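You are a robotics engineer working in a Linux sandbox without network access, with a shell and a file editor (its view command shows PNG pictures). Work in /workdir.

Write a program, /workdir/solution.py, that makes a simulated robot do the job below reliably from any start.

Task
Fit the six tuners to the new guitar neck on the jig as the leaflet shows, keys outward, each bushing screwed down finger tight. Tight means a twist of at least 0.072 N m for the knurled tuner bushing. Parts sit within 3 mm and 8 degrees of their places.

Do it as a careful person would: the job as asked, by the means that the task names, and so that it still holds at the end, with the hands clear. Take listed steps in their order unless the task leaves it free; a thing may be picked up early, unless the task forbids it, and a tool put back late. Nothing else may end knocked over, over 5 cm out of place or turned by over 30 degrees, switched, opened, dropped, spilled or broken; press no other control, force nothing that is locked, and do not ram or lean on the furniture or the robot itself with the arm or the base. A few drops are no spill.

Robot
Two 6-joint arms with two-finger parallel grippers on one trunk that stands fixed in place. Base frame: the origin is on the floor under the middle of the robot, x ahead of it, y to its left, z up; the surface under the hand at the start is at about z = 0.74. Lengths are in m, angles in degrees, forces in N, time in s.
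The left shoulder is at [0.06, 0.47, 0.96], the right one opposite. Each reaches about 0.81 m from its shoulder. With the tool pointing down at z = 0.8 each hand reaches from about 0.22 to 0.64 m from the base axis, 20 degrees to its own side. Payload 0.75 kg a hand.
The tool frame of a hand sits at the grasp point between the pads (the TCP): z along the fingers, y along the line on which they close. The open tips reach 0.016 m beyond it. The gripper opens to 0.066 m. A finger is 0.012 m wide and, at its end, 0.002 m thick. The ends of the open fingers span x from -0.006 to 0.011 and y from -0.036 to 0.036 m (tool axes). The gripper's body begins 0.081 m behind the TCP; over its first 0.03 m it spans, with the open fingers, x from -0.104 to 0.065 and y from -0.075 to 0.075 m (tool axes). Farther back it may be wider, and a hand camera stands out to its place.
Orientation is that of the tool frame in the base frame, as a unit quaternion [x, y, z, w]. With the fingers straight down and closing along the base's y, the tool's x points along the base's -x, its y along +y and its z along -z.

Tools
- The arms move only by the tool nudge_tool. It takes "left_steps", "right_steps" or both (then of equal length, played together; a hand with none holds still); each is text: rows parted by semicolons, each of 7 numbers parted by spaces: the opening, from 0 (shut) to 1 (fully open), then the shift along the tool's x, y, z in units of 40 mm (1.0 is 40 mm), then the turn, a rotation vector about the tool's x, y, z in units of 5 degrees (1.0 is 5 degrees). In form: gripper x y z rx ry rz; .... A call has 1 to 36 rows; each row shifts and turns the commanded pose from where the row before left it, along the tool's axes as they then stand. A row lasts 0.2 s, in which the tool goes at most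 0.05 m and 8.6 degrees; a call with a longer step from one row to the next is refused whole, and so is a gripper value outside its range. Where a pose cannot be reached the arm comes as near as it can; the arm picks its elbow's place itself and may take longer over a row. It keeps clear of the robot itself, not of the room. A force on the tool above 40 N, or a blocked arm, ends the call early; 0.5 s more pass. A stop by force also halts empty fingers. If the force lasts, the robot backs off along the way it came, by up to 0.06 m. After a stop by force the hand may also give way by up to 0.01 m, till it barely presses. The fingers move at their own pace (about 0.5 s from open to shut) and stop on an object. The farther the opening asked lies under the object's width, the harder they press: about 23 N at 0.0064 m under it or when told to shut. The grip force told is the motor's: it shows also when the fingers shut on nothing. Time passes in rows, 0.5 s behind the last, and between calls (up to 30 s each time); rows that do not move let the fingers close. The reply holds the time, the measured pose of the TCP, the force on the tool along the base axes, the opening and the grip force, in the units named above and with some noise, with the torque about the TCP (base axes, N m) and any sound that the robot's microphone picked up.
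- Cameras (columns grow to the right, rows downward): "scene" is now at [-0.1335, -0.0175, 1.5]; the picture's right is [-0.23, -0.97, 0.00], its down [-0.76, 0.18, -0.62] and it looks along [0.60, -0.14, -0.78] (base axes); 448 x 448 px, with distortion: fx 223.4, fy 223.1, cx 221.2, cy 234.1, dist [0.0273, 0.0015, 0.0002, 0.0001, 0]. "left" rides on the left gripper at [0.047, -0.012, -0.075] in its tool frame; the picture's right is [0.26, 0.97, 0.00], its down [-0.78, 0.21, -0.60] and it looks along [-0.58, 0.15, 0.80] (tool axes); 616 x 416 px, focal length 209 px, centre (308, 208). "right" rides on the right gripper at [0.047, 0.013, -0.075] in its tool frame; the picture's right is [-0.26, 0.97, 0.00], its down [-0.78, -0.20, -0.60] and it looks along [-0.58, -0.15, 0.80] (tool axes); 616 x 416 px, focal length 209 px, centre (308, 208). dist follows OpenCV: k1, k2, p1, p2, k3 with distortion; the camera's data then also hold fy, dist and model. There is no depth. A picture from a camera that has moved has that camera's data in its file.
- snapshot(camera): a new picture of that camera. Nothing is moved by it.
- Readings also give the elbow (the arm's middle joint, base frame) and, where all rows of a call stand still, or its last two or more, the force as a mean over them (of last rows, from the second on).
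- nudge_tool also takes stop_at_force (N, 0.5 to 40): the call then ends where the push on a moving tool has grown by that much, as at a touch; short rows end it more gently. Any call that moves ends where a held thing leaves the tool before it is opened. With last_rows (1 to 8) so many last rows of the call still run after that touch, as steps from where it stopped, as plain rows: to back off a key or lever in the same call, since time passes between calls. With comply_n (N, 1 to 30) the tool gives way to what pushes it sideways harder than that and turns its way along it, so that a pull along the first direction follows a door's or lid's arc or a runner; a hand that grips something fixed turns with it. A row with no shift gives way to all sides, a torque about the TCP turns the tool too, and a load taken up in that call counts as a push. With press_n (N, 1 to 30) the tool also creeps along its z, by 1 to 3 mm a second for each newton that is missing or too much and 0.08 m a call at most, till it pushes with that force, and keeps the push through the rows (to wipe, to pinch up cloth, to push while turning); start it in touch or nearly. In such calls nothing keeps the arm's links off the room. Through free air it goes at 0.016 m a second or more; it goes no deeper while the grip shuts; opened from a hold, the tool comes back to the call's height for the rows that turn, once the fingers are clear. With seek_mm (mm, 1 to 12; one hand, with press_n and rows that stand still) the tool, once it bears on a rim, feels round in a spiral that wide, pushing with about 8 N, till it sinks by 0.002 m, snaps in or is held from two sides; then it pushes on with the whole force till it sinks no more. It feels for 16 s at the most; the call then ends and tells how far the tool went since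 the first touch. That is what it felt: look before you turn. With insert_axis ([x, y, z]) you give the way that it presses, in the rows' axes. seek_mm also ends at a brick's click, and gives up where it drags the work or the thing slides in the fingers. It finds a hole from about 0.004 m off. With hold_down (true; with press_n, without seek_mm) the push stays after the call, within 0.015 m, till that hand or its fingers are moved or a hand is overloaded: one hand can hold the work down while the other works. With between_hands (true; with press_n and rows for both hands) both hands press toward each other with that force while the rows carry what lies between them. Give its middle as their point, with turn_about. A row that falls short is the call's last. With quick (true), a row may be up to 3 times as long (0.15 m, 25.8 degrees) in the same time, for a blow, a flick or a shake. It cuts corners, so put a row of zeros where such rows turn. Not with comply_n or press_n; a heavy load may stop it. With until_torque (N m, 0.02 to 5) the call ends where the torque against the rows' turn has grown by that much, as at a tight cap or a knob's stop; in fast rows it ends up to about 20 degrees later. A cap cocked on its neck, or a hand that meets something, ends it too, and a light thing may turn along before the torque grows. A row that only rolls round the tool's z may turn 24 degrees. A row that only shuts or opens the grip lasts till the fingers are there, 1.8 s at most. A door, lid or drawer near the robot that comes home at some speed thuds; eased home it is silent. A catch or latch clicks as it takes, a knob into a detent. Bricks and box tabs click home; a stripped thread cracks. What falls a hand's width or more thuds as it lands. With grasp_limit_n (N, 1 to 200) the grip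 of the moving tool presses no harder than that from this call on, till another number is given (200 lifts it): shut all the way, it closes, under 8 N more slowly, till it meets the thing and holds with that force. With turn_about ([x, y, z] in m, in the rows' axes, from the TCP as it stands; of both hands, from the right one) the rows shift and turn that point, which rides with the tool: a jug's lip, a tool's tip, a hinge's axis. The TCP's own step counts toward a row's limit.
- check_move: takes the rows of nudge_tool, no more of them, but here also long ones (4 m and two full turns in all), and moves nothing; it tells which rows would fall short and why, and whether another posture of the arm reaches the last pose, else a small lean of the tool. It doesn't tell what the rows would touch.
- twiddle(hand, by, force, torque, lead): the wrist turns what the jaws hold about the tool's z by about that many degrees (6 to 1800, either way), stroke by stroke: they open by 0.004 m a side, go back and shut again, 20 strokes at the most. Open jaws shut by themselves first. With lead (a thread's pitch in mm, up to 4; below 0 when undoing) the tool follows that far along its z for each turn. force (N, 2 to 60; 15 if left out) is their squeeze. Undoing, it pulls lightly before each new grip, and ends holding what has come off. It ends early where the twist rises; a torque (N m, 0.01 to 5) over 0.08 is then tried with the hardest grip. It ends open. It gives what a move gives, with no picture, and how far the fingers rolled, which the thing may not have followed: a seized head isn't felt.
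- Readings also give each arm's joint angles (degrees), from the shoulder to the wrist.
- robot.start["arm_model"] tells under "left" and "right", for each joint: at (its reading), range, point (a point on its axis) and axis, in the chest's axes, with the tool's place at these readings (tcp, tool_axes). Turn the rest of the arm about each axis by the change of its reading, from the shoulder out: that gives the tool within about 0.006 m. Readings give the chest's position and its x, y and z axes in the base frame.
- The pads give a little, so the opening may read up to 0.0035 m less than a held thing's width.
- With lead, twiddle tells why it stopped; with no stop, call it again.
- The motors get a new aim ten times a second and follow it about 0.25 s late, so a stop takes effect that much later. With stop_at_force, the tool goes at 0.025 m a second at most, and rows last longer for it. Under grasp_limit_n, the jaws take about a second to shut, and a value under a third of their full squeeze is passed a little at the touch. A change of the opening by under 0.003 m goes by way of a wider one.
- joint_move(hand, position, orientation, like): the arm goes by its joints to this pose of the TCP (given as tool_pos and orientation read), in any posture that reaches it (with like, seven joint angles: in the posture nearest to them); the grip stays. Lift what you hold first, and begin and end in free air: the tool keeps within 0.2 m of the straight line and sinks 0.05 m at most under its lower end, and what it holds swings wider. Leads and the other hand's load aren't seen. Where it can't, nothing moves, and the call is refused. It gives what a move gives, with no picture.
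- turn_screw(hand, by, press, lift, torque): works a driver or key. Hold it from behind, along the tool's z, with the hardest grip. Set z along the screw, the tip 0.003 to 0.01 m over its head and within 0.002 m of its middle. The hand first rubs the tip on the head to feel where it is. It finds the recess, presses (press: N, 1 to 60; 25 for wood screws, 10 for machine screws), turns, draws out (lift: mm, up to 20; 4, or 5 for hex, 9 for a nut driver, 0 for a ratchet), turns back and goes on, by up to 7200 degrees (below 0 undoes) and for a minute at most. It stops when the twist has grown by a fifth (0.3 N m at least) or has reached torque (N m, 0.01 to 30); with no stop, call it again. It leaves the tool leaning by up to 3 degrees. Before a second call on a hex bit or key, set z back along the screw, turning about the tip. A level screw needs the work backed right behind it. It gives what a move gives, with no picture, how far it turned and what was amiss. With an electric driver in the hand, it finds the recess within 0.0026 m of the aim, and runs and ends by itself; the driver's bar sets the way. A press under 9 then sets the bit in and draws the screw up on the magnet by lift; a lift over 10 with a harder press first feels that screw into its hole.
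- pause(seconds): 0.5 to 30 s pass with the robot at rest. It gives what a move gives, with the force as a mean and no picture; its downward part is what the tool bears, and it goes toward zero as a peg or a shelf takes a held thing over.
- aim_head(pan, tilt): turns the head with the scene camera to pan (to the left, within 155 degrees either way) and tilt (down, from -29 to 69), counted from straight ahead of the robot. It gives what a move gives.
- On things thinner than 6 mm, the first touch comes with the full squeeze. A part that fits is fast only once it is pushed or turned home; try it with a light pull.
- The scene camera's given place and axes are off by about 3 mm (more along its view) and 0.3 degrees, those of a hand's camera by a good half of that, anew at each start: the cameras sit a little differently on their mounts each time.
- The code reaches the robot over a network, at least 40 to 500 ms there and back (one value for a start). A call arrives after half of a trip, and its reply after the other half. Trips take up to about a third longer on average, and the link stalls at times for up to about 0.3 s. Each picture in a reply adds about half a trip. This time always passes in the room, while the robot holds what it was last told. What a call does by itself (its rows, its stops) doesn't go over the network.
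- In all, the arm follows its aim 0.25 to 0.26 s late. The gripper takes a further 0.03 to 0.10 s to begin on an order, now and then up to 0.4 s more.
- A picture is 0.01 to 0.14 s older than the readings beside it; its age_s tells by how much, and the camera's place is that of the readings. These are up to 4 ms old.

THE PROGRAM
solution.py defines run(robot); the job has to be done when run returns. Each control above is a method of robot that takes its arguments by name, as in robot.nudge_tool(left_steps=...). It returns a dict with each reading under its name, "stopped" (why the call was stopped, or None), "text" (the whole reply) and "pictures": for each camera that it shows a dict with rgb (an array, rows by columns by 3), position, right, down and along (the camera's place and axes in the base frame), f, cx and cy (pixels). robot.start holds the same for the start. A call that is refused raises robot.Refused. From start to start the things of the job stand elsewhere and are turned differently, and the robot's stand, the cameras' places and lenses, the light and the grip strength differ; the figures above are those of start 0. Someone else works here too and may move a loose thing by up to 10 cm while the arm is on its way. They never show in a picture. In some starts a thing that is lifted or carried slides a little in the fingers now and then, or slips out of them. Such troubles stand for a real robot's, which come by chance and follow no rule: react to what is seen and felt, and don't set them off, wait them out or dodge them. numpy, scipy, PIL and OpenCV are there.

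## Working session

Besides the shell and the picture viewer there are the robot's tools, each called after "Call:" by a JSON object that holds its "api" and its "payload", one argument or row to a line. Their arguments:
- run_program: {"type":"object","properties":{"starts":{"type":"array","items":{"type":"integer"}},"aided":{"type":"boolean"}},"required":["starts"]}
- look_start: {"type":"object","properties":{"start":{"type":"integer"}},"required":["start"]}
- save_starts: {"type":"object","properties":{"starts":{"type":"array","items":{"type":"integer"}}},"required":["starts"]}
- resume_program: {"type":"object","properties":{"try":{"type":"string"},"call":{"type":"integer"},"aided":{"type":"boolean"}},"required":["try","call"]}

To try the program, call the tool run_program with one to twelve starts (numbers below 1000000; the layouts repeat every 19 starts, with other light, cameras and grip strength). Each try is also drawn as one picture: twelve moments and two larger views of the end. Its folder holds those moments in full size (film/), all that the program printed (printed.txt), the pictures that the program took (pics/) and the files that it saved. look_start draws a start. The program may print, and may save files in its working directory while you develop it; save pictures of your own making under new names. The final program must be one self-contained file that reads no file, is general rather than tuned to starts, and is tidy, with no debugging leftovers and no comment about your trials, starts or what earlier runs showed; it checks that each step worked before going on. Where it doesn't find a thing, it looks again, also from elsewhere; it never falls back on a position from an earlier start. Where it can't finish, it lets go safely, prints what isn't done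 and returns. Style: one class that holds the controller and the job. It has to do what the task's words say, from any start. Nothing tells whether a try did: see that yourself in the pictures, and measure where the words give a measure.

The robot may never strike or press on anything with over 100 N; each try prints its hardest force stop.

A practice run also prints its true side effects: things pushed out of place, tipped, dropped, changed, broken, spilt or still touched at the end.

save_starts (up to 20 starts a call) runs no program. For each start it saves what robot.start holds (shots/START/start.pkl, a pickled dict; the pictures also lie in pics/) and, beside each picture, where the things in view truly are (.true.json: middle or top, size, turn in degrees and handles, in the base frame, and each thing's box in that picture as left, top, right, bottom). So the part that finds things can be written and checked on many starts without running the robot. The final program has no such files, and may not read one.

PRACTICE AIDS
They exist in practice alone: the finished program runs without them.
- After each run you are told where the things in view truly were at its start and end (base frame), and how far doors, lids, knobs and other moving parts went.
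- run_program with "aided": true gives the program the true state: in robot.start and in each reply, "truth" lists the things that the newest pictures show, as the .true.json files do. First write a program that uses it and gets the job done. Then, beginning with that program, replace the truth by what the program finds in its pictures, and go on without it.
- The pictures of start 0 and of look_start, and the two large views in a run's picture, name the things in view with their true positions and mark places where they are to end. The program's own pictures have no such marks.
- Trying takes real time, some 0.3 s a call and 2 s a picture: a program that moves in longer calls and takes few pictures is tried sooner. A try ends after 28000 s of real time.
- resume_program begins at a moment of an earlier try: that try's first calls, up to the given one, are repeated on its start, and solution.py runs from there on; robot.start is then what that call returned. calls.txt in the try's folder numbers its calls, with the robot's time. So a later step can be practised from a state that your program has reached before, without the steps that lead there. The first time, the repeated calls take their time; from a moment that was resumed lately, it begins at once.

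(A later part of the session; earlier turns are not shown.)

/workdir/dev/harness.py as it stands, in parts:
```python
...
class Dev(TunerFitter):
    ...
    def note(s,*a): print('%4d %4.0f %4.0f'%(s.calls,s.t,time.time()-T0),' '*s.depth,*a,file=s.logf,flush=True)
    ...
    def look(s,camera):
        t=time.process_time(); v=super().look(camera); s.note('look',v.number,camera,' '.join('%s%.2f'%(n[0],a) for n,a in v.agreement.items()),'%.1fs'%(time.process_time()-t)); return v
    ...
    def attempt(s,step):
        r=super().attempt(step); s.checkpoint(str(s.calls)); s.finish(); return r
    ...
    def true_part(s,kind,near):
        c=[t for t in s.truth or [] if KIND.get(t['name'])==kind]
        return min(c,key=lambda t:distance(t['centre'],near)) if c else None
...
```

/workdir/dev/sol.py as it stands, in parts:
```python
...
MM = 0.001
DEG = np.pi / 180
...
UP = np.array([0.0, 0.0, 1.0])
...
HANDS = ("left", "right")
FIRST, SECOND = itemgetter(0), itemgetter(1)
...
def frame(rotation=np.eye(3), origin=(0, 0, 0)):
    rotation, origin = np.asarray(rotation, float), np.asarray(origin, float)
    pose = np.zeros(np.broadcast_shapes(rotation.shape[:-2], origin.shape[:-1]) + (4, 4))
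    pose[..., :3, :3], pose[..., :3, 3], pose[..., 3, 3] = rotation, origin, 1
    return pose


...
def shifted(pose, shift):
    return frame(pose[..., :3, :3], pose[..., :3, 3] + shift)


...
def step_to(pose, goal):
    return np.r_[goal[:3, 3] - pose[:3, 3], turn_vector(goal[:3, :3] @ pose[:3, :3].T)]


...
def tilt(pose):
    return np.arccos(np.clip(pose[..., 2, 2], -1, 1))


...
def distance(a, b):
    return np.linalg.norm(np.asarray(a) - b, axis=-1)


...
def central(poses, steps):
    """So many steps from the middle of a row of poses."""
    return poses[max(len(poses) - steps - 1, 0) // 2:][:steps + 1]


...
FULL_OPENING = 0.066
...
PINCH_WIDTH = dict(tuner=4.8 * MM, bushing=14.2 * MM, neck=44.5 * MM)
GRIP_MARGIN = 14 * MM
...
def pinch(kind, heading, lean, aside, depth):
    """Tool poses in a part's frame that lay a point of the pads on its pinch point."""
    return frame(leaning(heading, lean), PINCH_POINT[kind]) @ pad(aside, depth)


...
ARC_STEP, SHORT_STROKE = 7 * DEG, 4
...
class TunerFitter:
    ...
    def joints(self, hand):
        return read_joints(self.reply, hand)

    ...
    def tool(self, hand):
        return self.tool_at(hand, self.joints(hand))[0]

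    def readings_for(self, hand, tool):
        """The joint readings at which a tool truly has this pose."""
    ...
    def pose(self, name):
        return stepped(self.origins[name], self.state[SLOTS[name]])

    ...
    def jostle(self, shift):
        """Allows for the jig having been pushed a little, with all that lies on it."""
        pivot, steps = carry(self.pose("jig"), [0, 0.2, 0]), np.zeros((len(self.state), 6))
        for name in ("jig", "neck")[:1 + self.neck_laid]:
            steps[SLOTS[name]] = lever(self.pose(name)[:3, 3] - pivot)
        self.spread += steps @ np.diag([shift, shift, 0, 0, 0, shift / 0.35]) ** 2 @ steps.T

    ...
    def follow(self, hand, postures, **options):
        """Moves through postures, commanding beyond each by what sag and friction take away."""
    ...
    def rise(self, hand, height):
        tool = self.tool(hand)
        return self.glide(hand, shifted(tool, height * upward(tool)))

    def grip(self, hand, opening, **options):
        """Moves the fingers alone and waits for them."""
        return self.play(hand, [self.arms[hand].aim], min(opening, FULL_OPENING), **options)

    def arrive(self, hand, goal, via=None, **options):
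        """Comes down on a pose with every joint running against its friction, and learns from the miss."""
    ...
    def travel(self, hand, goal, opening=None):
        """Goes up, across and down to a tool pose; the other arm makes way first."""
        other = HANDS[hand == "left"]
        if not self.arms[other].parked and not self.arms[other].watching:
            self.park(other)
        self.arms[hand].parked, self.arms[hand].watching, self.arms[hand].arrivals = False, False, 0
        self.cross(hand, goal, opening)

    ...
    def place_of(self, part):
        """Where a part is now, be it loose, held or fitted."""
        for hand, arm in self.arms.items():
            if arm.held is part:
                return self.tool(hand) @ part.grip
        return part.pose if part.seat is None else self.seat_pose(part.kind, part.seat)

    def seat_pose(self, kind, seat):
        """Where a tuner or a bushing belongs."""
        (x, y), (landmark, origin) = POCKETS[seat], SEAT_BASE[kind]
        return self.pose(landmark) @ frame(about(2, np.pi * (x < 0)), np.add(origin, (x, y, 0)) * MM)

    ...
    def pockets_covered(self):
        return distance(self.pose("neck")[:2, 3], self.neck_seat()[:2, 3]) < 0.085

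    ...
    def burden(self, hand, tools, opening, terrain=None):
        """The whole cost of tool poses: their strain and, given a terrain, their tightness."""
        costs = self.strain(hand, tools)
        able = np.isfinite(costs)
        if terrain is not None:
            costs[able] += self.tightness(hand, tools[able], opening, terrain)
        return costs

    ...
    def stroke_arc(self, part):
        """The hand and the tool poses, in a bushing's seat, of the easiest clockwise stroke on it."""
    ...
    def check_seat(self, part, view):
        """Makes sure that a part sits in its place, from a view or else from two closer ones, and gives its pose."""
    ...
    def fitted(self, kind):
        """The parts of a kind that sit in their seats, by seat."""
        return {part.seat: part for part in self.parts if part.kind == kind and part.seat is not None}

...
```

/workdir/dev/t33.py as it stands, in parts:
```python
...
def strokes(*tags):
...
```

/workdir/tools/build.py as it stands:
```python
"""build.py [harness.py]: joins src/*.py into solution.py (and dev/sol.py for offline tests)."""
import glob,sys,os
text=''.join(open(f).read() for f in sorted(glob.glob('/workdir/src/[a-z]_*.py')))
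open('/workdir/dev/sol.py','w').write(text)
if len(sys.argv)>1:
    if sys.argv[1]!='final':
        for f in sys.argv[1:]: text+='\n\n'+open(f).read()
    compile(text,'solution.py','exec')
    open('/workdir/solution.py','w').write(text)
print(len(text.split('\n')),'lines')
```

```bash
cd /workdir; cat > dev/x16.py <<'E'
import re
def until(d,done,step):
    for _ in range(4):
        if done(): return
        d.attempt(d.free_hands if any(a.held for a in d.arms.values()) else step())
    assert done()
def make_arc(lean,headings):
    aside = np.full(len(headings), np.sign(lean) * np.interp(abs(lean) / DEG, (0, 22, 48), (0, 1, 4.2)))
    depth = (2.4 - (5 - abs(aside)) * abs(np.sin(lean))) / np.cos(lean)
    return pinch("bushing", headings, lean, aside, depth)
def arc_at(d,part,lean,steps=6):
    terrain, seat, choices = d.terrain(part), d.seat_pose("bushing", part.seat), []
    headings = np.arange(0, -540, -ARC_STEP / DEG) * DEG; arc=make_arc(lean*DEG,headings)
    for hand in HANDS:
        costs = d.burden(hand, seat @ arc, PINCH_WIDTH["bushing"] + GRIP_MARGIN, terrain)
        worst = np.lib.stride_tricks.sliding_window_view(costs, steps + 1).max(1)
        choices.append((worst.min(), hand, headings[worst.argmin()]-steps*ARC_STEP/2))
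    return min(choices,key=FIRST)
class Bench:
    def __init__(s,d,part): s.d=d; s.part=part; s.total=0; s.yaw=None; s.t0=None
    def read(s):
        d=s.d; b=d.true_part('bushing',s.pose[:3,3]); t=d.true_part('tuner',d.seat_pose('tuner',s.part.seat)[:3,3])
        if s.yaw is not None: s.total+=(s.yaw-b['yaw']+170)%360-170
        s.yaw=b['yaw']
        if t and distance(t['centre'][:2],np.array(b['centre'][:2]))<.02:
            if s.t0 is None: s.t0=t['yaw']
            s.tw=s.t0-t['yaw']
        return s.total-getattr(s,'tw',0)-1080
    def go(s,lean):
        d=s.d; cost,s.hand,s.mid=arc_at(d,s.part,lean); s.lean=lean; d.note('LEAN',lean,cost,s.hand)
        if not np.isfinite(cost): return False
        d.travel(s.hand, shifted(d.place_of(s.part) @ make_arc(lean*DEG,np.array([s.mid]))[0], 25 * MM * UP), FULL_OPENING); s.see(); return True
    def see(s):
        d=s.d; s.pose=frame(d.place_of(s.part)[:3,:3],d.check_seat(s.part,d.look(s.hand))[:3,3]); s.read(); s.seen=min(s.total,1080)
    def leave(s):
        d=s.d; d.grip(s.hand, PINCH_WIDTH["bushing"] + GRIP_MARGIN); d.rise(s.hand, 25 * MM); d.jostle(.3*MM)
    def stroke(s,tag,span,step,squeeze,limit=None,arc=None):
        d,hand=s.d,s.hand; n=max(int(round(abs(span)/step)),1)
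        if arc is None: arc=make_arc(s.lean*DEG,s.mid+np.linspace(span/2,-span/2,n+1)*DEG)
        tools=shifted(s.pose,-(min(s.total,1080)-s.seen)/360*MM*UP)@arc
        nearest = np.argmin([np.linalg.norm(step_to(d.tool(hand), tool)[3:]) for tool in tools])
        back = [d.readings_for(hand, tool) for tool in shifted(tools[nearest:0:-max(int(7/step),1)], 7 * MM * UP)]
        d.arrive(hand, tools[0], back, opening=PINCH_WIDTH["bushing"] + GRIP_MARGIN)
        before = d.tool(hand); t0=d.t; o=dict(until_torque=limit) if limit else {}
        d.follow(hand, [d.readings_for(hand, tool) for tool in shifted(tools[1:], -1.5 * MM * UP)], opening=0, grasp_limit_n=squeeze, **o)
        r=d.reply; net=s.read(); hit=bool(r['stopped'])
        d.note('CAL %s lean %d span %d step %.1f sq %d lim %s -> %s turned %.0f net %.0f tw %s f %.0f w %.1f tz %.2f lag %.2f'%(tag,s.lean,span,step,squeeze,limit,'STOP' if hit else 'free',-step_to(before,d.tool(hand))[5]/DEG,net,getattr(s,'tw',None),r[hand+'_finger_force'],r[hand+'_width']/MM,-d.tool(hand)[:3,2]@r[hand+'_ft_torque'],(d.arms[hand].aim-d.joints(hand))[5]/DEG))
        return hit,net
LIMITS=(0.03,0.05,0.072,0.09,0.11,0.14,0.18,0.24)
def slip(b,squeezes):
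    for sq in squeezes:
        miss=0
        for lim in LIMITS:
            miss=0 if b.stroke('slip',28,7,sq,lim)[0] else miss+1
            if miss==2: break
def redo(b):
    for _ in range(3):
        if b.stroke('undo',-35,7,200)[1]<-3: break
    for sq in (24,)*5+(200,)*4: b.stroke('redo',28,7,sq)
def experiment(d):
    start=int(re.search(r'start(\d+)',d.folder).group(1)); far=start%19 in (4,15,14)
    until(d,lambda:d.oriented,lambda:d.get_bearings)
    for seat in (0,5): until(d,lambda:seat in d.fitted('tuner'),lambda:partial(d.fit_one,'tuner',seat))
    until(d,lambda:d.neck_laid,lambda:d.uncover_pockets if d.pockets_covered() else d.lay_neck)
    seat=0 if far else 5
    until(d,lambda:seat in d.fitted('bushing'),lambda:partial(d.fit_one,'bushing',seat))
    part=d.fitted('bushing')[seat]; b=Bench(d,part)
    b.hand,arc=d.stroke_arc(part); b.lean=round(180-tilt(arc[0])/DEG)
    d.travel(b.hand, shifted(d.place_of(part) @ arc[len(arc) // 2], 25 * MM * UP), FULL_OPENING); b.see()
    for k in range(45):
        steps=min(int((1062-b.total)/7),len(arc)-1)
        if steps<2: break
        b.stroke('down',7*steps,7,24,(None,0.03,None,0.072,None,0.05)[k%6] if k<12 else None,central(arc,steps))
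        if k%7==6: b.leave(); b.see()
    b.leave()
    low=[l for l in (0,12,22,30,37,43,48) if np.isfinite(arc_at(d,part,l)[0])][0]; b.go(low)
    miss=0
    for lim in LIMITS:
        for _ in range(2):
            hit,net=b.stroke('ramp',42,1.5,200,lim)
            if hit and net>0: break
        miss=0 if hit else miss+1
        if miss==2: break
    for _ in range(2): b.stroke('max',28,7,200)
    slip(b,(12,24,200)); b.leave(); b.see(); redo(b); b.leave()
    if not far and b.go(43): slip(b,(24,)); redo(b); b.leave()
E
python tools/build.py dev/harness.py dev/x16.py
```

```text
2511 lines
```

Call:
{"api": "run_program", "payload": {
  "starts": [83,64,70,67,80,91,69],
  "aided": true
}}

```text
start 83: the program ran to its end; ended at 673 s after 392 calls; force stops 0; side effects: none; picture: runs/026_start83/film.png
truly, at the start (base frame, m): machine head tuner middle [0.267, 0.084, 0.76], turned 22.0 degrees; machine head tuner middle [0.589, 0.028, 0.76], turned -69.0 degrees; machine head tuner middle [0.485, 0.063, 0.772], turned -133.0 degrees; machine head tuner middle [0.504, 0.266, 0.76], turned 75.0 degrees; machine head tuner middle [0.565, 0.237, 0.76], turned 92.0 degrees; machine head tuner middle [0.278, 0.258, 0.76], turned 3.0 degrees; new guitar neck middle [0.34, -0.323, 0.781], turned -93.0 degrees; knurled tuner bushing middle [0.539, 0.072, 0.76], turned -8.0 degrees; knurled tuner bushing middle [0.319, 0.029, 0.76], turned -15.0 degrees; knurled tuner bushing middle [0.416, 0.047, 0.76], turned 56.0 degrees; knurled tuner bushing middle [0.317, 0.239, 0.747], turned -51.0 degrees; knurled tuner bushing middle [0.28, 0.194, 0.748], turned 53.0 degrees; knurled tuner bushing middle [0.407, 0.236, 0.747], turned 47.0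 degrees; tuner jig middle [0.495, -0.325, 0.759], turned -90.0 degrees; neck board middle [0.339, -0.346, 0.756], turned -93.0 degrees; tuner leaflet middle [0.733, -0.257, 0.873], turned -105.0 degrees
truly, at the end (base frame, m): machine head tuner middle [0.531, -0.067, 0.781], turned -90.0 degrees; machine head tuner middle [0.589, 0.028, 0.76], turned -69.0 degrees; machine head tuner middle [0.456, -0.151, 0.781], turned 89.0 degrees; machine head tuner middle [0.504, 0.266, 0.76], turned 75.0 degrees; machine head tuner middle [0.565, 0.237, 0.76], turned 92.0 degrees; machine head tuner middle [0.278, 0.258, 0.76], turned 3.0 degrees; new guitar neck middle [0.494, -0.337, 0.781], turned -90.0 degrees; knurled tuner bushing middle [0.539, 0.072, 0.76], turned -8.0 degrees; knurled tuner bushing middle [0.47, -0.151, 0.786], turned -57.0 degrees; knurled tuner bushing middle [0.416, 0.047, 0.76], turned 56.0 degrees; knurled tuner bushing middle [0.317, 0.239, 0.747], turned -51.0 degrees; knurled tuner bushing middle [0.28, 0.194, 0.748], turned 53.0 degrees; tuner jig middle [0.494, -0.324, 0.759], turned -90.0 degrees; neck board middle [0.339, -0.346, 0.756], turned -93.0 degrees; tuner leaflet middle [0.733, -0.257, 0.873], turned -105.0 degrees; tuner board middle [0.425, 0.115, 0.749], turned -90.0 degrees

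start 64: the program ran to its end; ended at 761 s after 418 calls; force stops 0; side effects: none; picture: runs/026_start64/film.png
truly, at the start (base frame, m): machine head tuner middle [0.267, 0.084, 0.76], turned 22.0 degrees; machine head tuner middle [0.589, 0.028, 0.76], turned -69.0 degrees; machine head tuner middle [0.485, 0.063, 0.772], turned -133.0 degrees; machine head tuner middle [0.504, 0.266, 0.76], turned 76.0 degrees; machine head tuner middle [0.565, 0.237, 0.76], turned 92.0 degrees; machine head tuner middle [0.278, 0.258, 0.76], turned 3.0 degrees; new guitar neck middle [0.34, -0.323, 0.781], turned -93.0 degrees; knurled tuner bushing middle [0.539, 0.072, 0.76], turned -8.0 degrees; knurled tuner bushing middle [0.319, 0.029, 0.76], turned -15.0 degrees; knurled tuner bushing middle [0.416, 0.047, 0.76], turned 56.0 degrees; knurled tuner bushing middle [0.317, 0.24, 0.747], turned -51.0 degrees; knurled tuner bushing middle [0.28, 0.194, 0.748], turned 53.0 degrees; knurled tuner bushing middle [0.407, 0.236, 0.747], turned 47.0 degrees; neck board middle [0.339, -0.346, 0.756], turned -93.0 degrees; tuner board middle [0.425, 0.115, 0.749], turned -90.0 degrees; tuner jig middle [0.495, -0.325, 0.759], turned -90.0 degrees
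truly, at the end (base frame, m): machine head tuner middle [0.532, -0.067, 0.781], turned -90.0 degrees; machine head tuner middle [0.589, 0.028, 0.76], turned -69.0 degrees; machine head tuner middle [0.458, -0.15, 0.781], turned 86.0 degrees; machine head tuner middle [0.504, 0.266, 0.76], turned 76.0 degrees; machine head tuner middle [0.565, 0.237, 0.76], turned 92.0 degrees; machine head tuner middle [0.278, 0.258, 0.76], turned 3.0 degrees; new guitar neck middle [0.495, -0.337, 0.781], turned -90.0 degrees; knurled tuner bushing middle [0.539, 0.072, 0.76], turned -8.0 degrees; knurled tuner bushing middle [0.471, -0.151, 0.786], turned -84.0 degrees; knurled tuner bushing middle [0.416, 0.047, 0.76], turned 56.0 degrees; knurled tuner bushing middle [0.28, 0.194, 0.748], turned 53.0 degrees; tuner jig middle [0.495, -0.324, 0.759], turned -90.0 degrees; neck board middle [0.339, -0.346, 0.756], turned -93.0 degrees; tuner leaflet middle [0.733, -0.257, 0.873], turned -105.0 degrees; tuner board middle [0.425, 0.115, 0.749], turned -90.0 degrees; red mini plug middle [0.674, 0.182, 0.745], turned 90.0 degrees

start 70: the program ran to its end; ended at 700 s after 388 calls; force stops 0; side effects: none; picture: runs/026_start70/film.png
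truly, at the start (base frame, m): machine head tuner middle [0.393, 0.31, 0.76], turned 53.0 degrees; machine head tuner middle [0.314, 0.203, 0.764], turned 126.0 degrees; machine head tuner middle [0.633, 0.111, 0.764], turned -130.0 degrees; machine head tuner middle [0.475, 0.217, 0.772], turned -60.0 degrees; machine head tuner middle [0.515, 0.281, 0.76], turned 135.0 degrees; machine head tuner middle [0.611, 0.298, 0.751], turned 52.0 degrees; new guitar neck middle [0.38, -0.287, 0.781], turned -90.0 degrees; knurled tuner bushing middle [0.464, 0.172, 0.76], turned 35.0 degrees; knurled tuner bushing middle [0.313, 0.001, 0.748], turned -30.0 degrees; knurled tuner bushing middle [0.456, 0.026, 0.748], turned -33.0 degrees; knurled tuner bushing middle [0.533, 0.151, 0.76], turned -171.0 degrees; knurled tuner bushing middle [0.456, -0.053, 0.748], turned 159.0 degrees; knurled tuner bushing middle [0.309, 0.1, 0.747], turned -99.0 degrees; neck board middle [0.38, -0.31, 0.756], turned -90.0 degrees; tuner board middle [0.474, 0.166, 0.749], turned -88.0 degrees; tuner jig middle [0.545, -0.275, 0.759], turned -90.0 degrees
truly, at the end (base frame, m): machine head tuner middle [0.507, -0.101, 0.781], turned 87.0 degrees; machine head tuner middle [0.582, -0.017, 0.781], turned -90.0 degrees; machine head tuner middle [0.633, 0.111, 0.764], turned -130.0 degrees; machine head tuner middle [0.475, 0.217, 0.772], turned -60.0 degrees; machine head tuner middle [0.515, 0.281, 0.76], turned 135.0 degrees; machine head tuner middle [0.611, 0.298, 0.751], turned 52.0 degrees; new guitar neck middle [0.544, -0.287, 0.781], turned -90.0 degrees; knurled tuner bushing middle [0.521, -0.101, 0.786], turned -69.0 degrees; knurled tuner bushing middle [0.456, -0.053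, 0.748], turned 159.0 degrees; tuner jig middle [0.545, -0.274, 0.759], turned -90.0 degrees; tuner leaflet middle [0.754, -0.147, 0.873], turned -91.0 degrees; neck board middle [0.38, -0.31, 0.756], turned -90.0 degrees; tuner board middle [0.474, 0.166, 0.749], turned -88.0 degrees; red harness lead middle [0.799, 0.181, 0.742]

start 67: the program ran to its end; ended at 859 s after 423 calls; force stops 0; side effects: none; picture: runs/026_start67/film.png
truly, at the start (base frame, m): machine head tuner middle [0.591, 0.231, 0.76], turned -140.0 degrees; machine head tuner middle [0.394, 0.253, 0.76], turned 4.0 degrees; machine head tuner middle [0.534, 0.159, 0.772], turned -100.0 degrees; machine head tuner middle [0.309, 0.071, 0.76], turned -137.0 degrees; machine head tuner middle [0.639, 0.029, 0.76], turned 22.0 degrees; machine head tuner middle [0.465, 0.223, 0.765], turned -137.0 degrees; new guitar neck middle [0.385, -0.373, 0.781], turned -89.0 degrees; knurled tuner bushing middle [0.435, 0.121, 0.76], turned -77.0 degrees; knurled tuner bushing middle [0.329, 0.195, 0.747], turned 89.0 degrees; knurled tuner bushing middle [0.291, 0.121, 0.748], turned -75.0 degrees; knurled tuner bushing middle [0.466, -0.091, 0.748], turned -35.0 degrees; knurled tuner bushing middle [0.293, -0.082, 0.748], turned 47.0 degrees; neck board middle [0.385, -0.395, 0.756], turned -89.0 degrees; tuner jig middle [0.545, -0.325, 0.759], turned -90.0 degrees; tuner board middle [0.475, 0.115, 0.749], turned -90.0 degrees
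truly, at the end (base frame, m): machine head tuner middle [0.591, 0.231, 0.76], turned -140.0 degrees; machine head tuner middle [0.507, -0.151, 0.781], turned 86.0 degrees; machine head tuner middle [0.534, 0.159, 0.772], turned -100.0 degrees; machine head tuner middle [0.582, -0.067, 0.781], turned -90.0 degrees; machine head tuner middle [0.639, 0.029, 0.76], turned 22.0 degrees; machine head tuner middle [0.465, 0.223, 0.765], turned -137.0 degrees; new guitar neck middle [0.544, -0.337, 0.781], turned -90.0 degrees; knurled tuner bushing middle [0.435, 0.121, 0.76], turned -77.0 degrees; knurled tuner bushing middle [0.329, 0.195, 0.747], turned 89.0 degrees; knurled tuner bushing middle [0.466, -0.091, 0.748], turned -35.0 degrees; knurled tuner bushing middle [0.52, -0.152, 0.786], turned -18.0 degrees; tuner jig middle [0.545, -0.325, 0.759], turned -90.0 degrees; tuner leaflet middle [0.786, -0.242, 0.873], turned -71.0 degrees; tuner board middle [0.475, 0.115, 0.749], turned -90.0 degrees; neck board middle [0.385, -0.395, 0.756], turned -89.0 degrees; red mini plug middle [0.724, 0.112, 0.745], turned 90.0 degrees

start 80: the program ran to its end; ended at 602 s after 365 calls; force stops 0; side effects: none; picture: runs/026_start80/film.png
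truly, at the start (base frame, m): machine head tuner middle [0.375, 0.309, 0.765], turned -153.0 degrees; machine head tuner middle [0.362, 0.134, 0.76], turned 164.0 degrees; machine head tuner middle [0.396, 0.208, 0.772], turned -32.0 degrees; machine head tuner middle [0.423, 0.331, 0.76], turned 178.0 degrees; machine head tuner middle [0.687, 0.232, 0.76], turned -78.0 degrees; machine head tuner middle [0.543, 0.212, 0.772], turned 61.0 degrees; new guitar neck middle [0.452, -0.282, 0.781], turned -88.0 degrees; knurled tuner bushing middle [0.634, 0.287, 0.76], turned 82.0 degrees; knurled tuner bushing middle [0.51, 0.116, 0.748], turned 180.0 degrees; knurled tuner bushing middle [0.453, 0.237, 0.76], turned 32.0 degrees; knurled tuner bushing middle [0.428, 0.111, 0.748], turned 43.0 degrees; knurled tuner bushing middle [0.541, 0.287, 0.76], turned 72.0 degrees; knurled tuner bushing middle [0.668, 0.331, 0.748], turned -35.0 degrees; tuner board middle [0.525, 0.215, 0.749], turned -90.0 degrees; neck board middle [0.452, -0.305, 0.756], turned -88.0 degrees; tuner jig middle [0.595, -0.225, 0.759], turned -90.0 degrees
truly, at the end (base frame, m): machine head tuner middle [0.375, 0.309, 0.765], turned -153.0 degrees; machine head tuner middle [0.557, -0.051, 0.781], turned 90.0 degrees; machine head tuner middle [0.631, 0.033, 0.781], turned -90.0 degrees; machine head tuner middle [0.423, 0.331, 0.76], turned 178.0 degrees; machine head tuner middle [0.687, 0.232, 0.76], turned -78.0 degrees; machine head tuner middle [0.543, 0.212, 0.772], turned 61.0 degrees; new guitar neck middle [0.595, -0.237, 0.781], turned -90.0 degrees; knurled tuner bushing middle [0.618, 0.033, 0.786], turned 85.0 degrees; tuner board middle [0.525, 0.215, 0.749], turned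 -90.0 degrees; tuner leaflet middle [0.82, -0.095, 0.873], turned -101.0 degrees; tuner jig middle [0.595, -0.224, 0.759], turned -90.0 degrees; neck board middle [0.452, -0.305, 0.756], turned -88.0 degrees; red harness lead middle [0.849, 0.37, 0.742]

start 91: the program ran to its end; ended at 715 s after 401 calls; force stops 0; side effects: none; picture: runs/026_start91/film.png
truly, at the start (base frame, m): machine head tuner middle [0.42, 0.294, 0.747], turned -72.0 degrees; machine head tuner middle [0.634, 0.102, 0.76], turned 13.0 degrees; machine head tuner middle [0.347, 0.2, 0.772], turned -24.0 degrees; machine head tuner middle [0.557, 0.187, 0.772], turned 96.0 degrees; machine head tuner middle [0.639, 0.178, 0.76], turned -103.0 degrees; machine head tuner middle [0.537, 0.056, 0.763], turned 87.0 degrees; new guitar neck middle [0.393, -0.353, 0.781], turned -93.0 degrees; knurled tuner bushing middle [0.467, 0.266, 0.747], turned -179.0 degrees; knurled tuner bushing middle [0.375, 0.078, 0.76], turned -141.0 degrees; knurled tuner bushing middle [0.41, 0.061, 0.748], turned 55.0 degrees; knurled tuner bushing middle [0.31, 0.082, 0.748], turned 16.0 degrees; tuner jig middle [0.545, -0.275, 0.759], turned -90.0 degrees; neck board middle [0.392, -0.375, 0.756], turned -93.0 degrees; tuner board middle [0.475, 0.165, 0.749], turned -90.0 degrees
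truly, at the end (base frame, m): machine head tuner middle [0.42, 0.294, 0.747], turned -72.0 degrees; machine head tuner middle [0.634, 0.102, 0.76], turned 13.0 degrees; machine head tuner middle [0.347, 0.2, 0.772], turned -24.0 degrees; machine head tuner middle [0.557, 0.187, 0.772], turned 96.0 degrees; machine head tuner middle [0.582, -0.018, 0.781], turned -94.0 degrees; machine head tuner middle [0.508, -0.101, 0.781], turned 90.0 degrees; new guitar neck middle [0.546, -0.287, 0.781], turned -90.0 degrees; knurled tuner bushing middle [0.638, 0.249, 0.748], turned -156.0 degrees; knurled tuner bushing middle [0.569, -0.017, 0.786], turned -33.0 degrees; tuner board middle [0.475, 0.165, 0.749], turned -90.0 degrees; tuner leaflet middle [0.773, -0.189, 0.873], turned -94.0 degrees; tuner jig middle [0.545, -0.274, 0.759], turned -90.0 degrees; neck board middle [0.392, -0.375, 0.756], turned -93.0 degrees

start 69: the program ran to its end; ended at 719 s after 384 calls; force stops 0; side effects: none; picture: runs/026_start69/film.png
truly, at the start (base frame, m): machine head tuner middle [0.461, 0.264, 0.772], turned 93.0 degrees; machine head tuner middle [0.325, 0.404, 0.76], turned -50.0 degrees; machine head tuner middle [0.476, 0.341, 0.772], turned -73.0 degrees; machine head tuner middle [0.641, 0.331, 0.76], turned -124.0 degrees; machine head tuner middle [0.34, 0.196, 0.772], turned 42.0 degrees; machine head tuner middle [0.545, 0.294, 0.772], turned 118.0 degrees; new guitar neck middle [0.386, -0.186, 0.781], turned -91.0 degrees; knurled tuner bushing middle [0.513, 0.224, 0.76], turned -102.0 degrees; knurled tuner bushing middle [0.606, 0.378, 0.748], turned 156.0 degrees; knurled tuner bushing middle [0.462, -0.011, 0.748],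 turned -81.0 degrees; knurled tuner bushing middle [0.348, 0.383, 0.747], turned -104.0 degrees; knurled tuner bushing middle [0.405, 0.392, 0.748], turned 117.0 degrees; knurled tuner bushing middle [0.296, -0.016, 0.748], turned 7.0 degrees; tuner board middle [0.475, 0.265, 0.749], turned -90.0 degrees; neck board middle [0.385, -0.208, 0.756], turned -91.0 degrees; tuner jig middle [0.545, -0.175, 0.759], turned -90.0 degrees
truly, at the end (base frame, m): machine head tuner middle [0.461, 0.264, 0.772], turned 93.0 degrees; machine head tuner middle [0.325, 0.404, 0.76], turned -50.0 degrees; machine head tuner middle [0.476, 0.341, 0.772], turned -73.0 degrees; machine head tuner middle [0.506, -0.002, 0.781], turned 88.0 degrees; machine head tuner middle [0.545, 0.294, 0.772], turned 118.0 degrees; new guitar neck middle [0.544, -0.188, 0.781], turned -90.0 degrees; knurled tuner bushing middle [0.519, -0.003, 0.786], turned 129.0 degrees; knurled tuner bushing middle [0.462, -0.011, 0.748], turned -81.0 degrees; tuner jig middle [0.544, -0.176, 0.759], turned -90.0 degrees; tuner leaflet middle [0.746, -0.028, 0.873], turned -95.0 degrees; neck board middle [0.385, -0.208, 0.756], turned -91.0 degrees; tuner board middle [0.475, 0.265, 0.749], turned -90.0 degrees; yellow scrap tray middle [0.615, -0.582, 0.753], turned -90.0 degrees
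```

```bash
cd /workdir; cat > tools/cal.py <<'E'
import sys,re,glob
for run in sorted(glob.glob('/workdir/runs/%s_*'%sys.argv[1])):
    print('\n==',run[-7:],end=''); last=None
    for l in open(run+'/log.txt'):
        m=re.search(r'CAL (\w+) lean (\d+) span (\S+) step (\S+) sq (\d+) lim (\S+) -> (\w+) turned (\S+) net (\S+) tw (\S+) f (\d+) w (\S+) tz (\S+) lag (\S+)',l)
        if not m: continue
        tag,lean,span,step,sq,lim,hit,turned,net,tw,f,w,tz,lag=m.groups()
        if tag=='down' and lim=='None': continue
        key=(tag,lean,sq,step)
        if key!=last: print('\n %s L%s sq%s f%s:'%(tag,lean,sq,f),end=''); last=key
        print(' %s%s'%('' if lim=='None' else lim[1:]+('S' if hit=='STOP' else '-')+turned+'/',net),end='')
E
python tools/cal.py 026; echo; grep -h "  !" runs/026_*/log.txt | sed 's/^ *[0-9]* *[0-9]* *[0-9]* *//' | cut -c1-200 | sed 's/[0-9.]\+/N/g' | sort | uniq -c | sort -rn | head -5; grep -h "  !" runs/026_start64/log.txt | head -12
```

```text
== start64
 down L0 sq24 f21: .03-168/-748 .072-169/-412 .05-168/-79
 ramp L0 sq200 f32: .03S35/12 .05S41/20 .072S5/20 .09S1/20 .11S2/20 .14S35/21 .18S38/22 .24-41/24 .24-41/25
 max L0 sq200 f33: 26 26
 slip L0 sq12 f9: .03S18/26 .05-28/26 .072-28/26
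 slip L0 sq24 f19: .03S18/26 .05S17/26 .072S26/26 .09-27/26 .11-28/26
 slip L0 sq200 f33: .03S17/26 .05S17/26 .072S15/26 .09S18/26 .11S5/26 .14-27/26 .18-27/26
 undo L0 sq200 f33: 26 25 25
 redo L0 sq24 f21: 25 25 25 25 25
 redo L0 sq200 f33: 25 26 26 26
 slip L43 sq24 f20: .03-27/26 .05-28/27
 undo L43 sq200 f33: 26 26 25
 redo L43 sq24 f18: 25 27 28 28 28
 redo L43 sq200 f33: 43 43 43 43
== start67
 down L12 sq24 f21: .03-140/-802 .072-140/-523 .05-140/-245 .03-84/-23
 ramp L0 sq200 f28: .03-41/10 .03S2/11 .05S2/12 .072S9/14 .09-41/19 .09S7/20 .11S8/20 .14S18/21 .18-41/23 .18-41/24 .24-40/26 .24-40/27
 max L0 sq200 f28: 27 28
 slip L0 sq12 f10: .03S19/28 .05-28/28 .072-27/28
 slip L0 sq24 f20: .03S17/28 .05S27/28 .072S11/28 .09-27/28 .11-27/28
 slip L0 sq200 f28: .03S10/28 .05S17/28 .072S17/28 .09S23/28 .11-27/28 .14-27/28
 undo L0 sq200 f28: 28 27 27
 redo L0 sq24 f21: 27 27 27 28 28
 redo L0 sq200 f28: 29 29 29 30
 slip L43 sq24 f21: .03-28/30 .05-27/30
 undo L43 sq200 f29: 30 29 28
 redo L43 sq24 f21: 29 29 29 29 29
 redo L43 sq200 f28: 32 33 33 33
== start69
 down L37 sq24 f24: .03-63/-957 .072-63/-829 .05-63/-705 .03-63/-579 .072-63/-452 .05-63/-326
 ramp L30 sq200 f24: .03-42/14 .03-42/15 .05-41/16 .05-41/17
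 max L30 sq200 f24: 17 17
 slip L30 sq12 f11: .03-28/17 .05-28/17
 slip L30 sq24 f24: .03-28/17 .05-28/18
 slip L30 sq200 f25: .03-28/18 .05-28/18
 undo L30 sq200 f24: -3 -36
 redo L30 sq24 f24: -11 9 10 11 12
 redo L30 sq200 f24: 12 12 13 13
 slip L43 sq24 f24: .03-28/14 .05-28/14
 undo L43 sq200 f24: -14
 redo L43 sq24 f24: 8 12 13 13 13
 redo L43 sq200 f24: 14 14 14 14
== start70
 down L22 sq24 f20: .03S0/-968 .072-112/-744 .05-112/-522 .03-112/-298 .072-112/-73
 ramp L12 sq200 f20: .03-42/10 .03-42/11 .05S4/14 .072-42/15 .072-41/16 .09-41/17 .09-42/19
 max L12 sq200 f20: 19 20
 slip L12 sq12 f11: .03-28/20 .05-28/20
 slip L12 sq24 f20: .03-28/20 .05-28/20
 slip L12 sq200 f20: .03-28/21 .05-28/20
 undo L12 sq200 f20: -6
 redo L12 sq24 f20: 6 7 9 8 8
 redo L12 sq200 f20: 9 9 9 9
 slip L43 sq24 f20: .03S3/10 .05-27/11 .072-27/13
 undo L43 sq200 f20: -10
 redo L43 sq24 f20: 5 9 14 15 15
 redo L43 sq200 f21: 15 16 16 16
== start80
 down L48 sq24 f19: .03-49/-991 .072-49/-896 .05-49/-797 .03-49/-699 .072-49/-604 .05-49/-509
 ramp L43 sq200 f33: .03-41/16 .03-41/19 .05-41/21 .05-42/23
 max L43 sq200 f33: 23 24
 slip L43 sq12 f10: .03-28/24 .05-28/24
 slip L43 sq24 f18: .03-28/24 .05-28/24
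 slip L43 sq200 f33: .03S1/24 .05-28/24 .072-28/24
 undo L43 sq200 f32: 0 -35
 redo L43 sq24 f20: -15 7 9 10 10
 redo L43 sq200 f33: 15 16 16 17
== start83
 down L0 sq24 f21: .03-168/-748 .072-168/-413 .05-168/-78
 ramp L0 sq200 f34: .03S3/-17 .03S7/-10 .05S7/-2 .05S4/1 .072S2/3 .09S6/6 .11S7/5 .14-41/16 .14-40/18 .18-41/20 .18-41/21
 max L0 sq200 f33: 21 22
 slip L0 sq12 f10: .03S5/22 .05-28/22 .072-27/22
 slip L0 sq24 f20: .03S1/22 .05S1/22 .072-28/22 .09-27/22
 slip L0 sq200 f33: .03S2/22 .05S17/22 .072S1/22 .09S6/21 .11-27/22 .14-27/22
 undo L0 sq200 f33: 7 -20
 redo L0 sq24 f20: 7 9 9 9 9
 redo L0 sq200 f33: 15 16 16 16
 slip L43 sq24 f19: .03-28/17 .05-28/17
 undo L43 sq200 f33: -2 -36
 redo L43 sq24 f19: -9 10 13 13 14
 redo L43 sq200 f32: 15 16 16 17
== start91
 down L37 sq24 f22: .03-49/-986 .072-49/-890 .05-50/-794 .03-49/-697 .072-49/-593 .05-49/-498
 ramp L37 sq200 f33: .03-42/3 .03-42/31 .05-42/41 .05S1/41 .072-42/46 .072-42/45 .09S1/45 .11S0/45 .14S4/46 .18-42/48 .18-42/49 .24-42/50 .24-42/50
 max L37 sq200 f33: 50 50
 slip L37 sq12 f11: .03-28/50 .05-28/50
 slip L37 sq24 f20: .03-28/50 .05-28/50
 slip L37 sq200 f33: .03S2/50 .05-28/50 .072-28/50
 undo L37 sq200 f33: 48 48 49
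 redo L37 sq24 f20: 49 49 49 49 48
 redo L37 sq200 f33: 49 49 48 48
     52 ! nudge_tool stopped in row N (right hand): the torque grew by the amount asked; the commanded pose is now the measured one
      1 ! nudge_tool stopped in row N (left hand): the torque grew by the amount asked; the commanded pose is now the measured one
 256  442  600    ! nudge_tool stopped in row 26 (right hand): the torque grew by the amount asked; the commanded pose is now the measured one
 259  456  619    ! nudge_tool stopped in row 29 (right hand): the torque grew by the amount asked; the commanded pose is now the measured one
 262  463  629    ! nudge_tool stopped in row 6 (right hand): the torque grew by the amount asked; the commanded pose is now the measured one
 265  467  634    ! nudge_tool stopped in row 4 (right hand): the torque grew by the amount asked; the commanded pose is now the measured one
 268  471  638    ! nudge_tool stopped in row 4 (right hand): the torque grew by the amount asked; the commanded pose is now the measured one
 271  484  656    ! nudge_tool stopped in row 26 (right hand): the torque grew by the amount asked; the commanded pose is now the measured one
 274  498  677    ! nudge_tool stopped in row 28 (right hand): the torque grew by the amount asked; the commanded pose is now the measured one
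 289  540  735    ! nudge_tool stopped in row 5 (right hand): the torque grew by the amount asked; the commanded pose is now the measured one
 298  559  764    ! nudge_tool stopped in row 5 (right hand): the torque grew by the amount asked; the commanded pose is now the measured one
 301  564  771    ! nudge_tool stopped in row 4 (right hand): the torque grew by the amount asked; the commanded pose is now the measured one
 304  570  780    ! nudge_tool stopped in row 5 (right hand): the torque grew by the amount asked; the commanded pose is now the measured one
 313  586  806    ! nudge_tool stopped in row 4 (right hand): the torque grew by the amount asked; the commanded pose is now the measured one
```

```bash
cd /workdir/dev; cat > t34.py <<'E'
from t33 import *
rows=strokes('024','025'); X=[]
for r in rows:
    for k in range(1,len(r['d'])):
        if r['tot'][k-1]>1093 and r['d'][k-1]<r['deg'][k-1]-5:
            p=r['rep'][k]; h=r['hand']; R=Rot.from_quat(p[h+'_orientation']).as_matrix()
            X.append([r['d'][k],r['lean'],p[h+'_width']/MM,*p[h+'_force'],*(R.T@p[h+'_ft_torque']),p[h+'_tool_pos'][2]/MM-np.mean([q[h+'_tool_pos'][2] for q in r['rep'][-5:]])/MM])
X=np.array(X); np.set_printoptions(precision=3,suppress=True,linewidth=200)
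for l in (22,30,37,43,48):
    S=X[X[:,1]==l]
    for name,m in (('big',S[:,0]>=5),('small',S[:,0]<=1)):
        if m.any(): print(l,name,m.sum(),S[m].mean(0)[2:],'sd w %.2f z %.2f'%(S[m,2].std(),S[m,-1].std()))
# width vs relative angle
A=[]
for r in rows:
    for k,p in enumerate(r['rep']):
        h=r['hand']; R=Rot.from_quat(p[h+'_orientation']).as_matrix(); A.append([np.arctan2(R[1,1],R[0,1])-r['y'][k+1]*DEG,p[h+'_width']/MM,r['slip'][k],int(r['run'])*2+(h=='left')])
A=np.array(A); print('width',A[:,1].mean(),A[:,1].std())
for n in (2,4,6,8,10,12,16):
    out=[]
    for s in (0,1):
        amp=[];con=[]
        for g in np.unique(A[:,3]):
            B=A[(A[:,2]==s)&(A[:,3]==g)]
            if len(B)>20: amp.append(abs(np.mean((B[:,1]-B[:,1].mean())*np.exp(1j*n*B[:,0])))*len(B)**.5); con.append(abs(np.mean(np.exp(1j*n*B[:,0])))*len(B)**.5)
        out+= [np.mean(amp),np.mean(con)]
    print(n,np.array(out))
E
python t34.py; grep "CAL" ../runs/026_start64/log.txt | tail -11 | cut -c17-; grep "CAL ramp" ../runs/026_start91/log.txt | cut -c17-; grep -n "def finger_shape" -A22 ../src/b_shapes.py; grep -n "def bushing_shape" -A14 ../src/b_shapes.py; grep -n "^FINGERTIP\|SLEEVE_TOP\b.*=" ../src/*.py
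```

```text
22 small 133 [ 14.027 -11.267  -7.685   2.752  -0.21   -0.24   -0.014  -0.06 ] sd w 0.22 z 0.58
30 big 7 [ 14.114 -10.957  -9.871   3.5    -0.256  -0.227   0.034  -0.4  ] sd w 0.15 z 0.19
30 small 77 [ 14.086 -10.958  -6.63    3.261  -0.211  -0.228   0.03    0.048] sd w 0.27 z 0.36
37 big 13 [ 14.146 -12.069  -7.808   3.992  -0.22   -0.241   0.066  -0.185] sd w 0.14 z 0.27
37 small 161 [ 14.104 -11.193  -7.116   3.953  -0.216  -0.221   0.056   0.017] sd w 0.21 z 0.29
43 big 3 [ 14.267 -14.467   9.1     5.5    -0.208  -0.214   0.11   -0.413] sd w 0.05 z 0.26
43 small 40 [ 14.055 -12.312  -0.55    5.42   -0.198  -0.195   0.068  -0.031] sd w 0.17 z 0.78
48 small 17 [ 13.647 -13.024  -7.035   5.882  -0.255  -0.192   0.037   0.329] sd w 2.22 z 1.51
width 14.015917998191137 0.7988761192278991
2 [0.584 0.179 0.261 2.947]
4 [0.54  0.929 0.267 2.758]
6 [0.604 0.531 0.298 2.301]
8 [0.933 1.335 0.428 2.662]
10 [0.498 0.36  0.349 1.866]
12 [0.43  1.039 0.327 1.855]
16 [0.642 1.512 0.325 1.791]
CAL undo lean 43 span -35 step 7.0 sq 200 lim None -> free turned -34 net 26 tw 4.0 f 33 w 13.8 tz -0.21 lag -0.27
CAL undo lean 43 span -35 step 7.0 sq 200 lim None -> free turned -34 net 25 tw 4.0 f 33 w 13.8 tz -0.20 lag -0.84
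CAL redo lean 43 span 28 step 7.0 sq 24 lim None -> free turned 27 net 25 tw 4.0 f 18 w 14.3 tz 0.22 lag -0.05
CAL redo lean 43 span 28 step 7.0 sq 24 lim None -> free turned 28 net 27 tw 4.0 f 18 w 14.3 tz -0.01 lag 0.43
CAL redo lean 43 span 28 step 7.0 sq 24 lim None -> free turned 28 net 28 tw 4.0 f 22 w 14.2 tz 0.19 lag 0.13
CAL redo lean 43 span 28 step 7.0 sq 24 lim None -> free turned 27 net 28 tw 4.0 f 22 w 14.2 tz 0.22 lag 0.24
CAL redo lean 43 span 28 step 7.0 sq 24 lim None -> free turned 28 net 28 tw 4.0 f 21 w 14.3 tz 0.06 lag 1.00
CAL redo lean 43 span 28 step 7.0 sq 200 lim None -> free turned 27 net 43 tw 4.0 f 33 w 14.1 tz 0.22 lag 0.28
CAL redo lean 43 span 28 step 7.0 sq 200 lim None -> free turned 28 net 43 tw 4.0 f 33 w 14.0 tz 0.19 lag 0.46
CAL redo lean 43 span 28 step 7.0 sq 200 lim None -> free turned 27 net 43 tw 4.0 f 33 w 13.8 tz 0.21 lag 0.32
CAL redo lean 43 span 28 step 7.0 sq 200 lim None -> free turned 27 net 43 tw 4.0 f 33 w 14.1 tz 0.19 lag 0.40
CAL ramp lean 37 span 42 step 1.5 sq 200 lim 0.03 -> free turned 42 net 3 tw 2.0 f 33 w 13.9 tz 0.11 lag 0.60
CAL ramp lean 37 span 42 step 1.5 sq 200 lim 0.03 -> free turned 42 net 31 tw 2.0 f 33 w 13.8 tz 0.05 lag 1.05
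CAL ramp lean 37 span 42 step 1.5 sq 200 lim 0.05 -> free turned 42 net 41 tw 3.0 f 33 w 13.7 tz -0.01 lag 0.93
CAL ramp lean 37 span 42 step 1.5 sq 200 lim 0.05 -> STOP turned 1 net 41 tw 3.0 f 33 w 13.5 tz 0.03 lag 0.14
CAL ramp lean 37 span 42 step 1.5 sq 200 lim 0.072 -> free turned 42 net 46 tw 3.0 f 33 w 13.7 tz -0.02 lag 1.34
CAL ramp lean 37 span 42 step 1.5 sq 200 lim 0.072 -> free turned 42 net 45 tw 4.0 f 33 w 13.5 tz -0.03 lag 0.94
CAL ramp lean 37 span 42 step 1.5 sq 200 lim 0.09 -> STOP turned 1 net 45 tw 4.0 f 33 w 13.8 tz 0.09 lag 0.16
CAL ramp lean 37 span 42 step 1.5 sq 200 lim 0.11 -> STOP turned 0 net 45 tw 4.0 f 34 w 14.0 tz -0.10 lag 0.18
CAL ramp lean 37 span 42 step 1.5 sq 200 lim 0.14 -> STOP turned 4 net 46 tw 3.0 f 33 w 13.5 tz -0.10 lag 0.28
CAL ramp lean 37 span 42 step 1.5 sq 200 lim 0.18 -> free turned 42 net 48 tw 4.0 f 33 w 13.8 tz -0.03 lag 0.76
CAL ramp lean 37 span 42 step 1.5 sq 200 lim 0.18 -> free turned 42 net 49 tw 4.0 f 33 w 14.1 tz -0.01 lag 0.56
CAL ramp lean 37 span 42 step 1.5 sq 200 lim 0.24 -> free turned 42 net 50 tw 4.0 f 33 w 14.1 tz -0.02 lag 0.72
CAL ramp lean 37 span 42 step 1.5 sq 200 lim 0.24 -> free turned 42 net 50 tw 4.0 f 33 w 14.1 tz 0.08 lag 0.56
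182:def finger_shape(opening):
183-    """Both fingers in the tool's frame, at an opening in metres."""
184-    blocks = []
185-    for side in (-1, 1):
186-        def section(x0, x1, inner, outer):
187-            return oblong(x0, x1, side * (opening / MM / 2 + inner), side * (opening / MM / 2 + outer))
188-        middle, shoulder = section(-18.3, 17.7, 4.8, 22.1), section(-25, 26, 4.8, 27)
189-        blocks += [block(middle, -30, 16.25, FINGER, 1.5, section(-1.4, 8.5, 0.07, 1.5), edges="top side"),
190-                   block(shoulder, -46, -30, FINGER, top=middle, edges=""),
191-                   block(shoulder, -66, -46, FINGER, edges=""),
192-                   block(section(-20, 20, 4.8, 28), -81, -66, FINGER, edges="")]
193-    return shape(*blocks)
194-
195-
196-def gripper_shape(hand):
197-    """A hand behind its fingers, in the tool's frame."""
198-    side = -12.5 if hand == "left" else 12.5
199-    return shape(block(oblong(-25, 26, -75, 75), -105, -81, FINGER, 8),
200-                 block(oblong(33, 66, side - 16, side + 16), -97, -61, FINGER, 6),
201-                 block(oblong(-104, 35, -36, 36), -145, -99, FINGER, 8),
202-                 block(oblong(-40, 40, -40, 40), -230, -145, FINGER, 12))
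203-
204-
174:def bushing_shape():
175-    return shape(block(ring(4.1), 0, SLEEVE_TOP, BRASS, edges="foot side"),
176-                 block(ring(8, 24), SLEEVE_TOP, SLEEVE_TOP + 1, BRASS, edges="foot"),
177-                 block(ring(7.4, 24), SLEEVE_TOP + 1, BUSHING_TOP, BRASS, edges="top side"),
178-                 patch(ring(3, 12), BUSHING_TOP, HOLE),
179-                 block(ring(3.1, 12), -0.05, 0.05, HOLE, edges="top", pose=frame(about(0, np.pi))))
180-
181-
182-def finger_shape(opening):
183-    """Both fingers in the tool's frame, at an opening in metres."""
184-    blocks = []
185-    for side in (-1, 1):
186-        def section(x0, x1, inner, outer):
187-            return oblong(x0, x1, side * (opening / MM / 2 + inner), side * (opening / MM / 2 + outer))
188-        middle, shoulder = section(-18.3, 17.7, 4.8, 22.1), section(-25, 26, 4.8, 27)
../src/a_base.py:171:FINGERTIP = np.array([3.5, 0, 16.25]) * MM
../src/b_shapes.py:171:SLEEVE_TOP, BUSHING_TOP = 8.2, 15
../src/b_shapes.py:175:    return shape(block(ring(4.1), 0, SLEEVE_TOP, BRASS, edges="foot side"),
../src/b_shapes.py:176:                 block(ring(8, 24), SLEEVE_TOP, SLEEVE_TOP + 1, BRASS, edges="foot"),
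../src/b_shapes.py:177:                 block(ring(7.4, 24), SLEEVE_TOP + 1, BUSHING_TOP, BRASS, edges="top side"),
```

```bash
cd /workdir/dev; cat x7.py; cat x9.py 2>/dev/null | head -50; ls ../runs | grep "^01[5-7]"; grep -h "stroke" ../runs/015*/log.txt | head -24 | cut -c1-200; cat >> t34.py <<'E'
B=A[(abs(A[:,1]-14.1)<1)]
for s in (0,1):
  C=B[B[:,2]==s]
  print(s,[(n,round(2*abs(np.mean((C[:,1]-C[:,1].mean())*np.exp(1j*n*C[:,0]))),3)) for n in (2,4,6,8,10,12,14,16,20,24)],len(C))
E
python t34.py | tail -2
```

```text
RESUME='014_start7/ck_bon'
def experiment(d):
    h='right'; arm=d.arms[h]; part=arm.held
    d.sink(h,-7*MM)
    P=d.place_of(part); axis=P[:3,3].copy(); base=d.tool(h); d.note(d.joints(h)/DEG,fmt(step_to(d.seat_pose('bushing',5),P)))
    part.pose=P; arm.held=None
    tq=lambda: '%.3f'%(d.tool(h)[:3,2]@d.reply[h+'_ft_torque'])
    def swing(a,b,dz,**o):
        return d.follow(h,[d.readings_for(h,shifted(swung(base,-UP*t*DEG,axis),dz*MM*UP)) for t in np.linspace(a,b,int(abs(b-a)/7.8)+2)[1:]],**o)
    now=0; a0=-60-d.joints(h)[5]/DEG
    for i in range(18):
        d.grip(h,22*MM); swing(now,a0,-min(i*.3,3)); t0=tq(); d.grip(h,0,grasp_limit_n=15); w=d.reply[h+'_width']; f=d.reply[h+'_finger_force']; ts=[]
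        for k in range(4):
            swing(a0+30*k,a0+30*k+30,-min(i*.3,3)); ts.append(tq()+'/%.2f'%((d.joints(h)-arm.aim)[5]/DEG))
        now=a0+120; d.look(h); d.note('STROKE',i,w,f,t0,*ts,tr(d,part),'z%.1f'%((d.tool(h)-base)[2,3]/MM),d.reply[h+'_force'])
def experiment(d):
    d.get_bearings(); truth_parts(d); parts,d.parts=d.parts,[]; d.checkpoint('survey')
    for p in sorted(parts,key=lambda p:np.arctan2(p.pose[1,3]-.47,p.pose[0,3])):
        c=carry(p.pose,[.03,0,.006] if p.kind=='tuner' else [0,0,.008])
        t=d.true_part(p.kind,c)
        v=d.look_at(c,.13); d.note('PART',p.kind,p.tilt,v.number,brief(c),brief(v.pose[:3,3]-c))
        way=unit((c-SHOULDER[v.camera])*(1,1,0))
        v=d.look_at(c,.13,way-UP,hands=[v.camera]); d.note('PART',p.kind,p.tilt,v.number,brief(c),brief(v.pose[:3,3]-c))
015_start7
016_start7
017_start7
0 [(2, np.float64(0.006)), (4, np.float64(0.014)), (6, np.float64(0.006)), (8, np.float64(0.127)), (10, np.float64(0.008)), (12, np.float64(0.008)), (14, np.float64(0.006)), (16, np.float64(0.059)), (20, np.float64(0.002)), (24, np.float64(0.013))] 2390
1 [(2, np.float64(0.016)), (4, np.float64(0.038)), (6, np.float64(0.041)), (8, np.float64(0.119)), (10, np.float64(0.041)), (12, np.float64(0.014)), (14, np.float64(0.03)), (16, np.float64(0.073)), (20, np.float64(0.031)), (24, np.float64(0.046))] 911
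```

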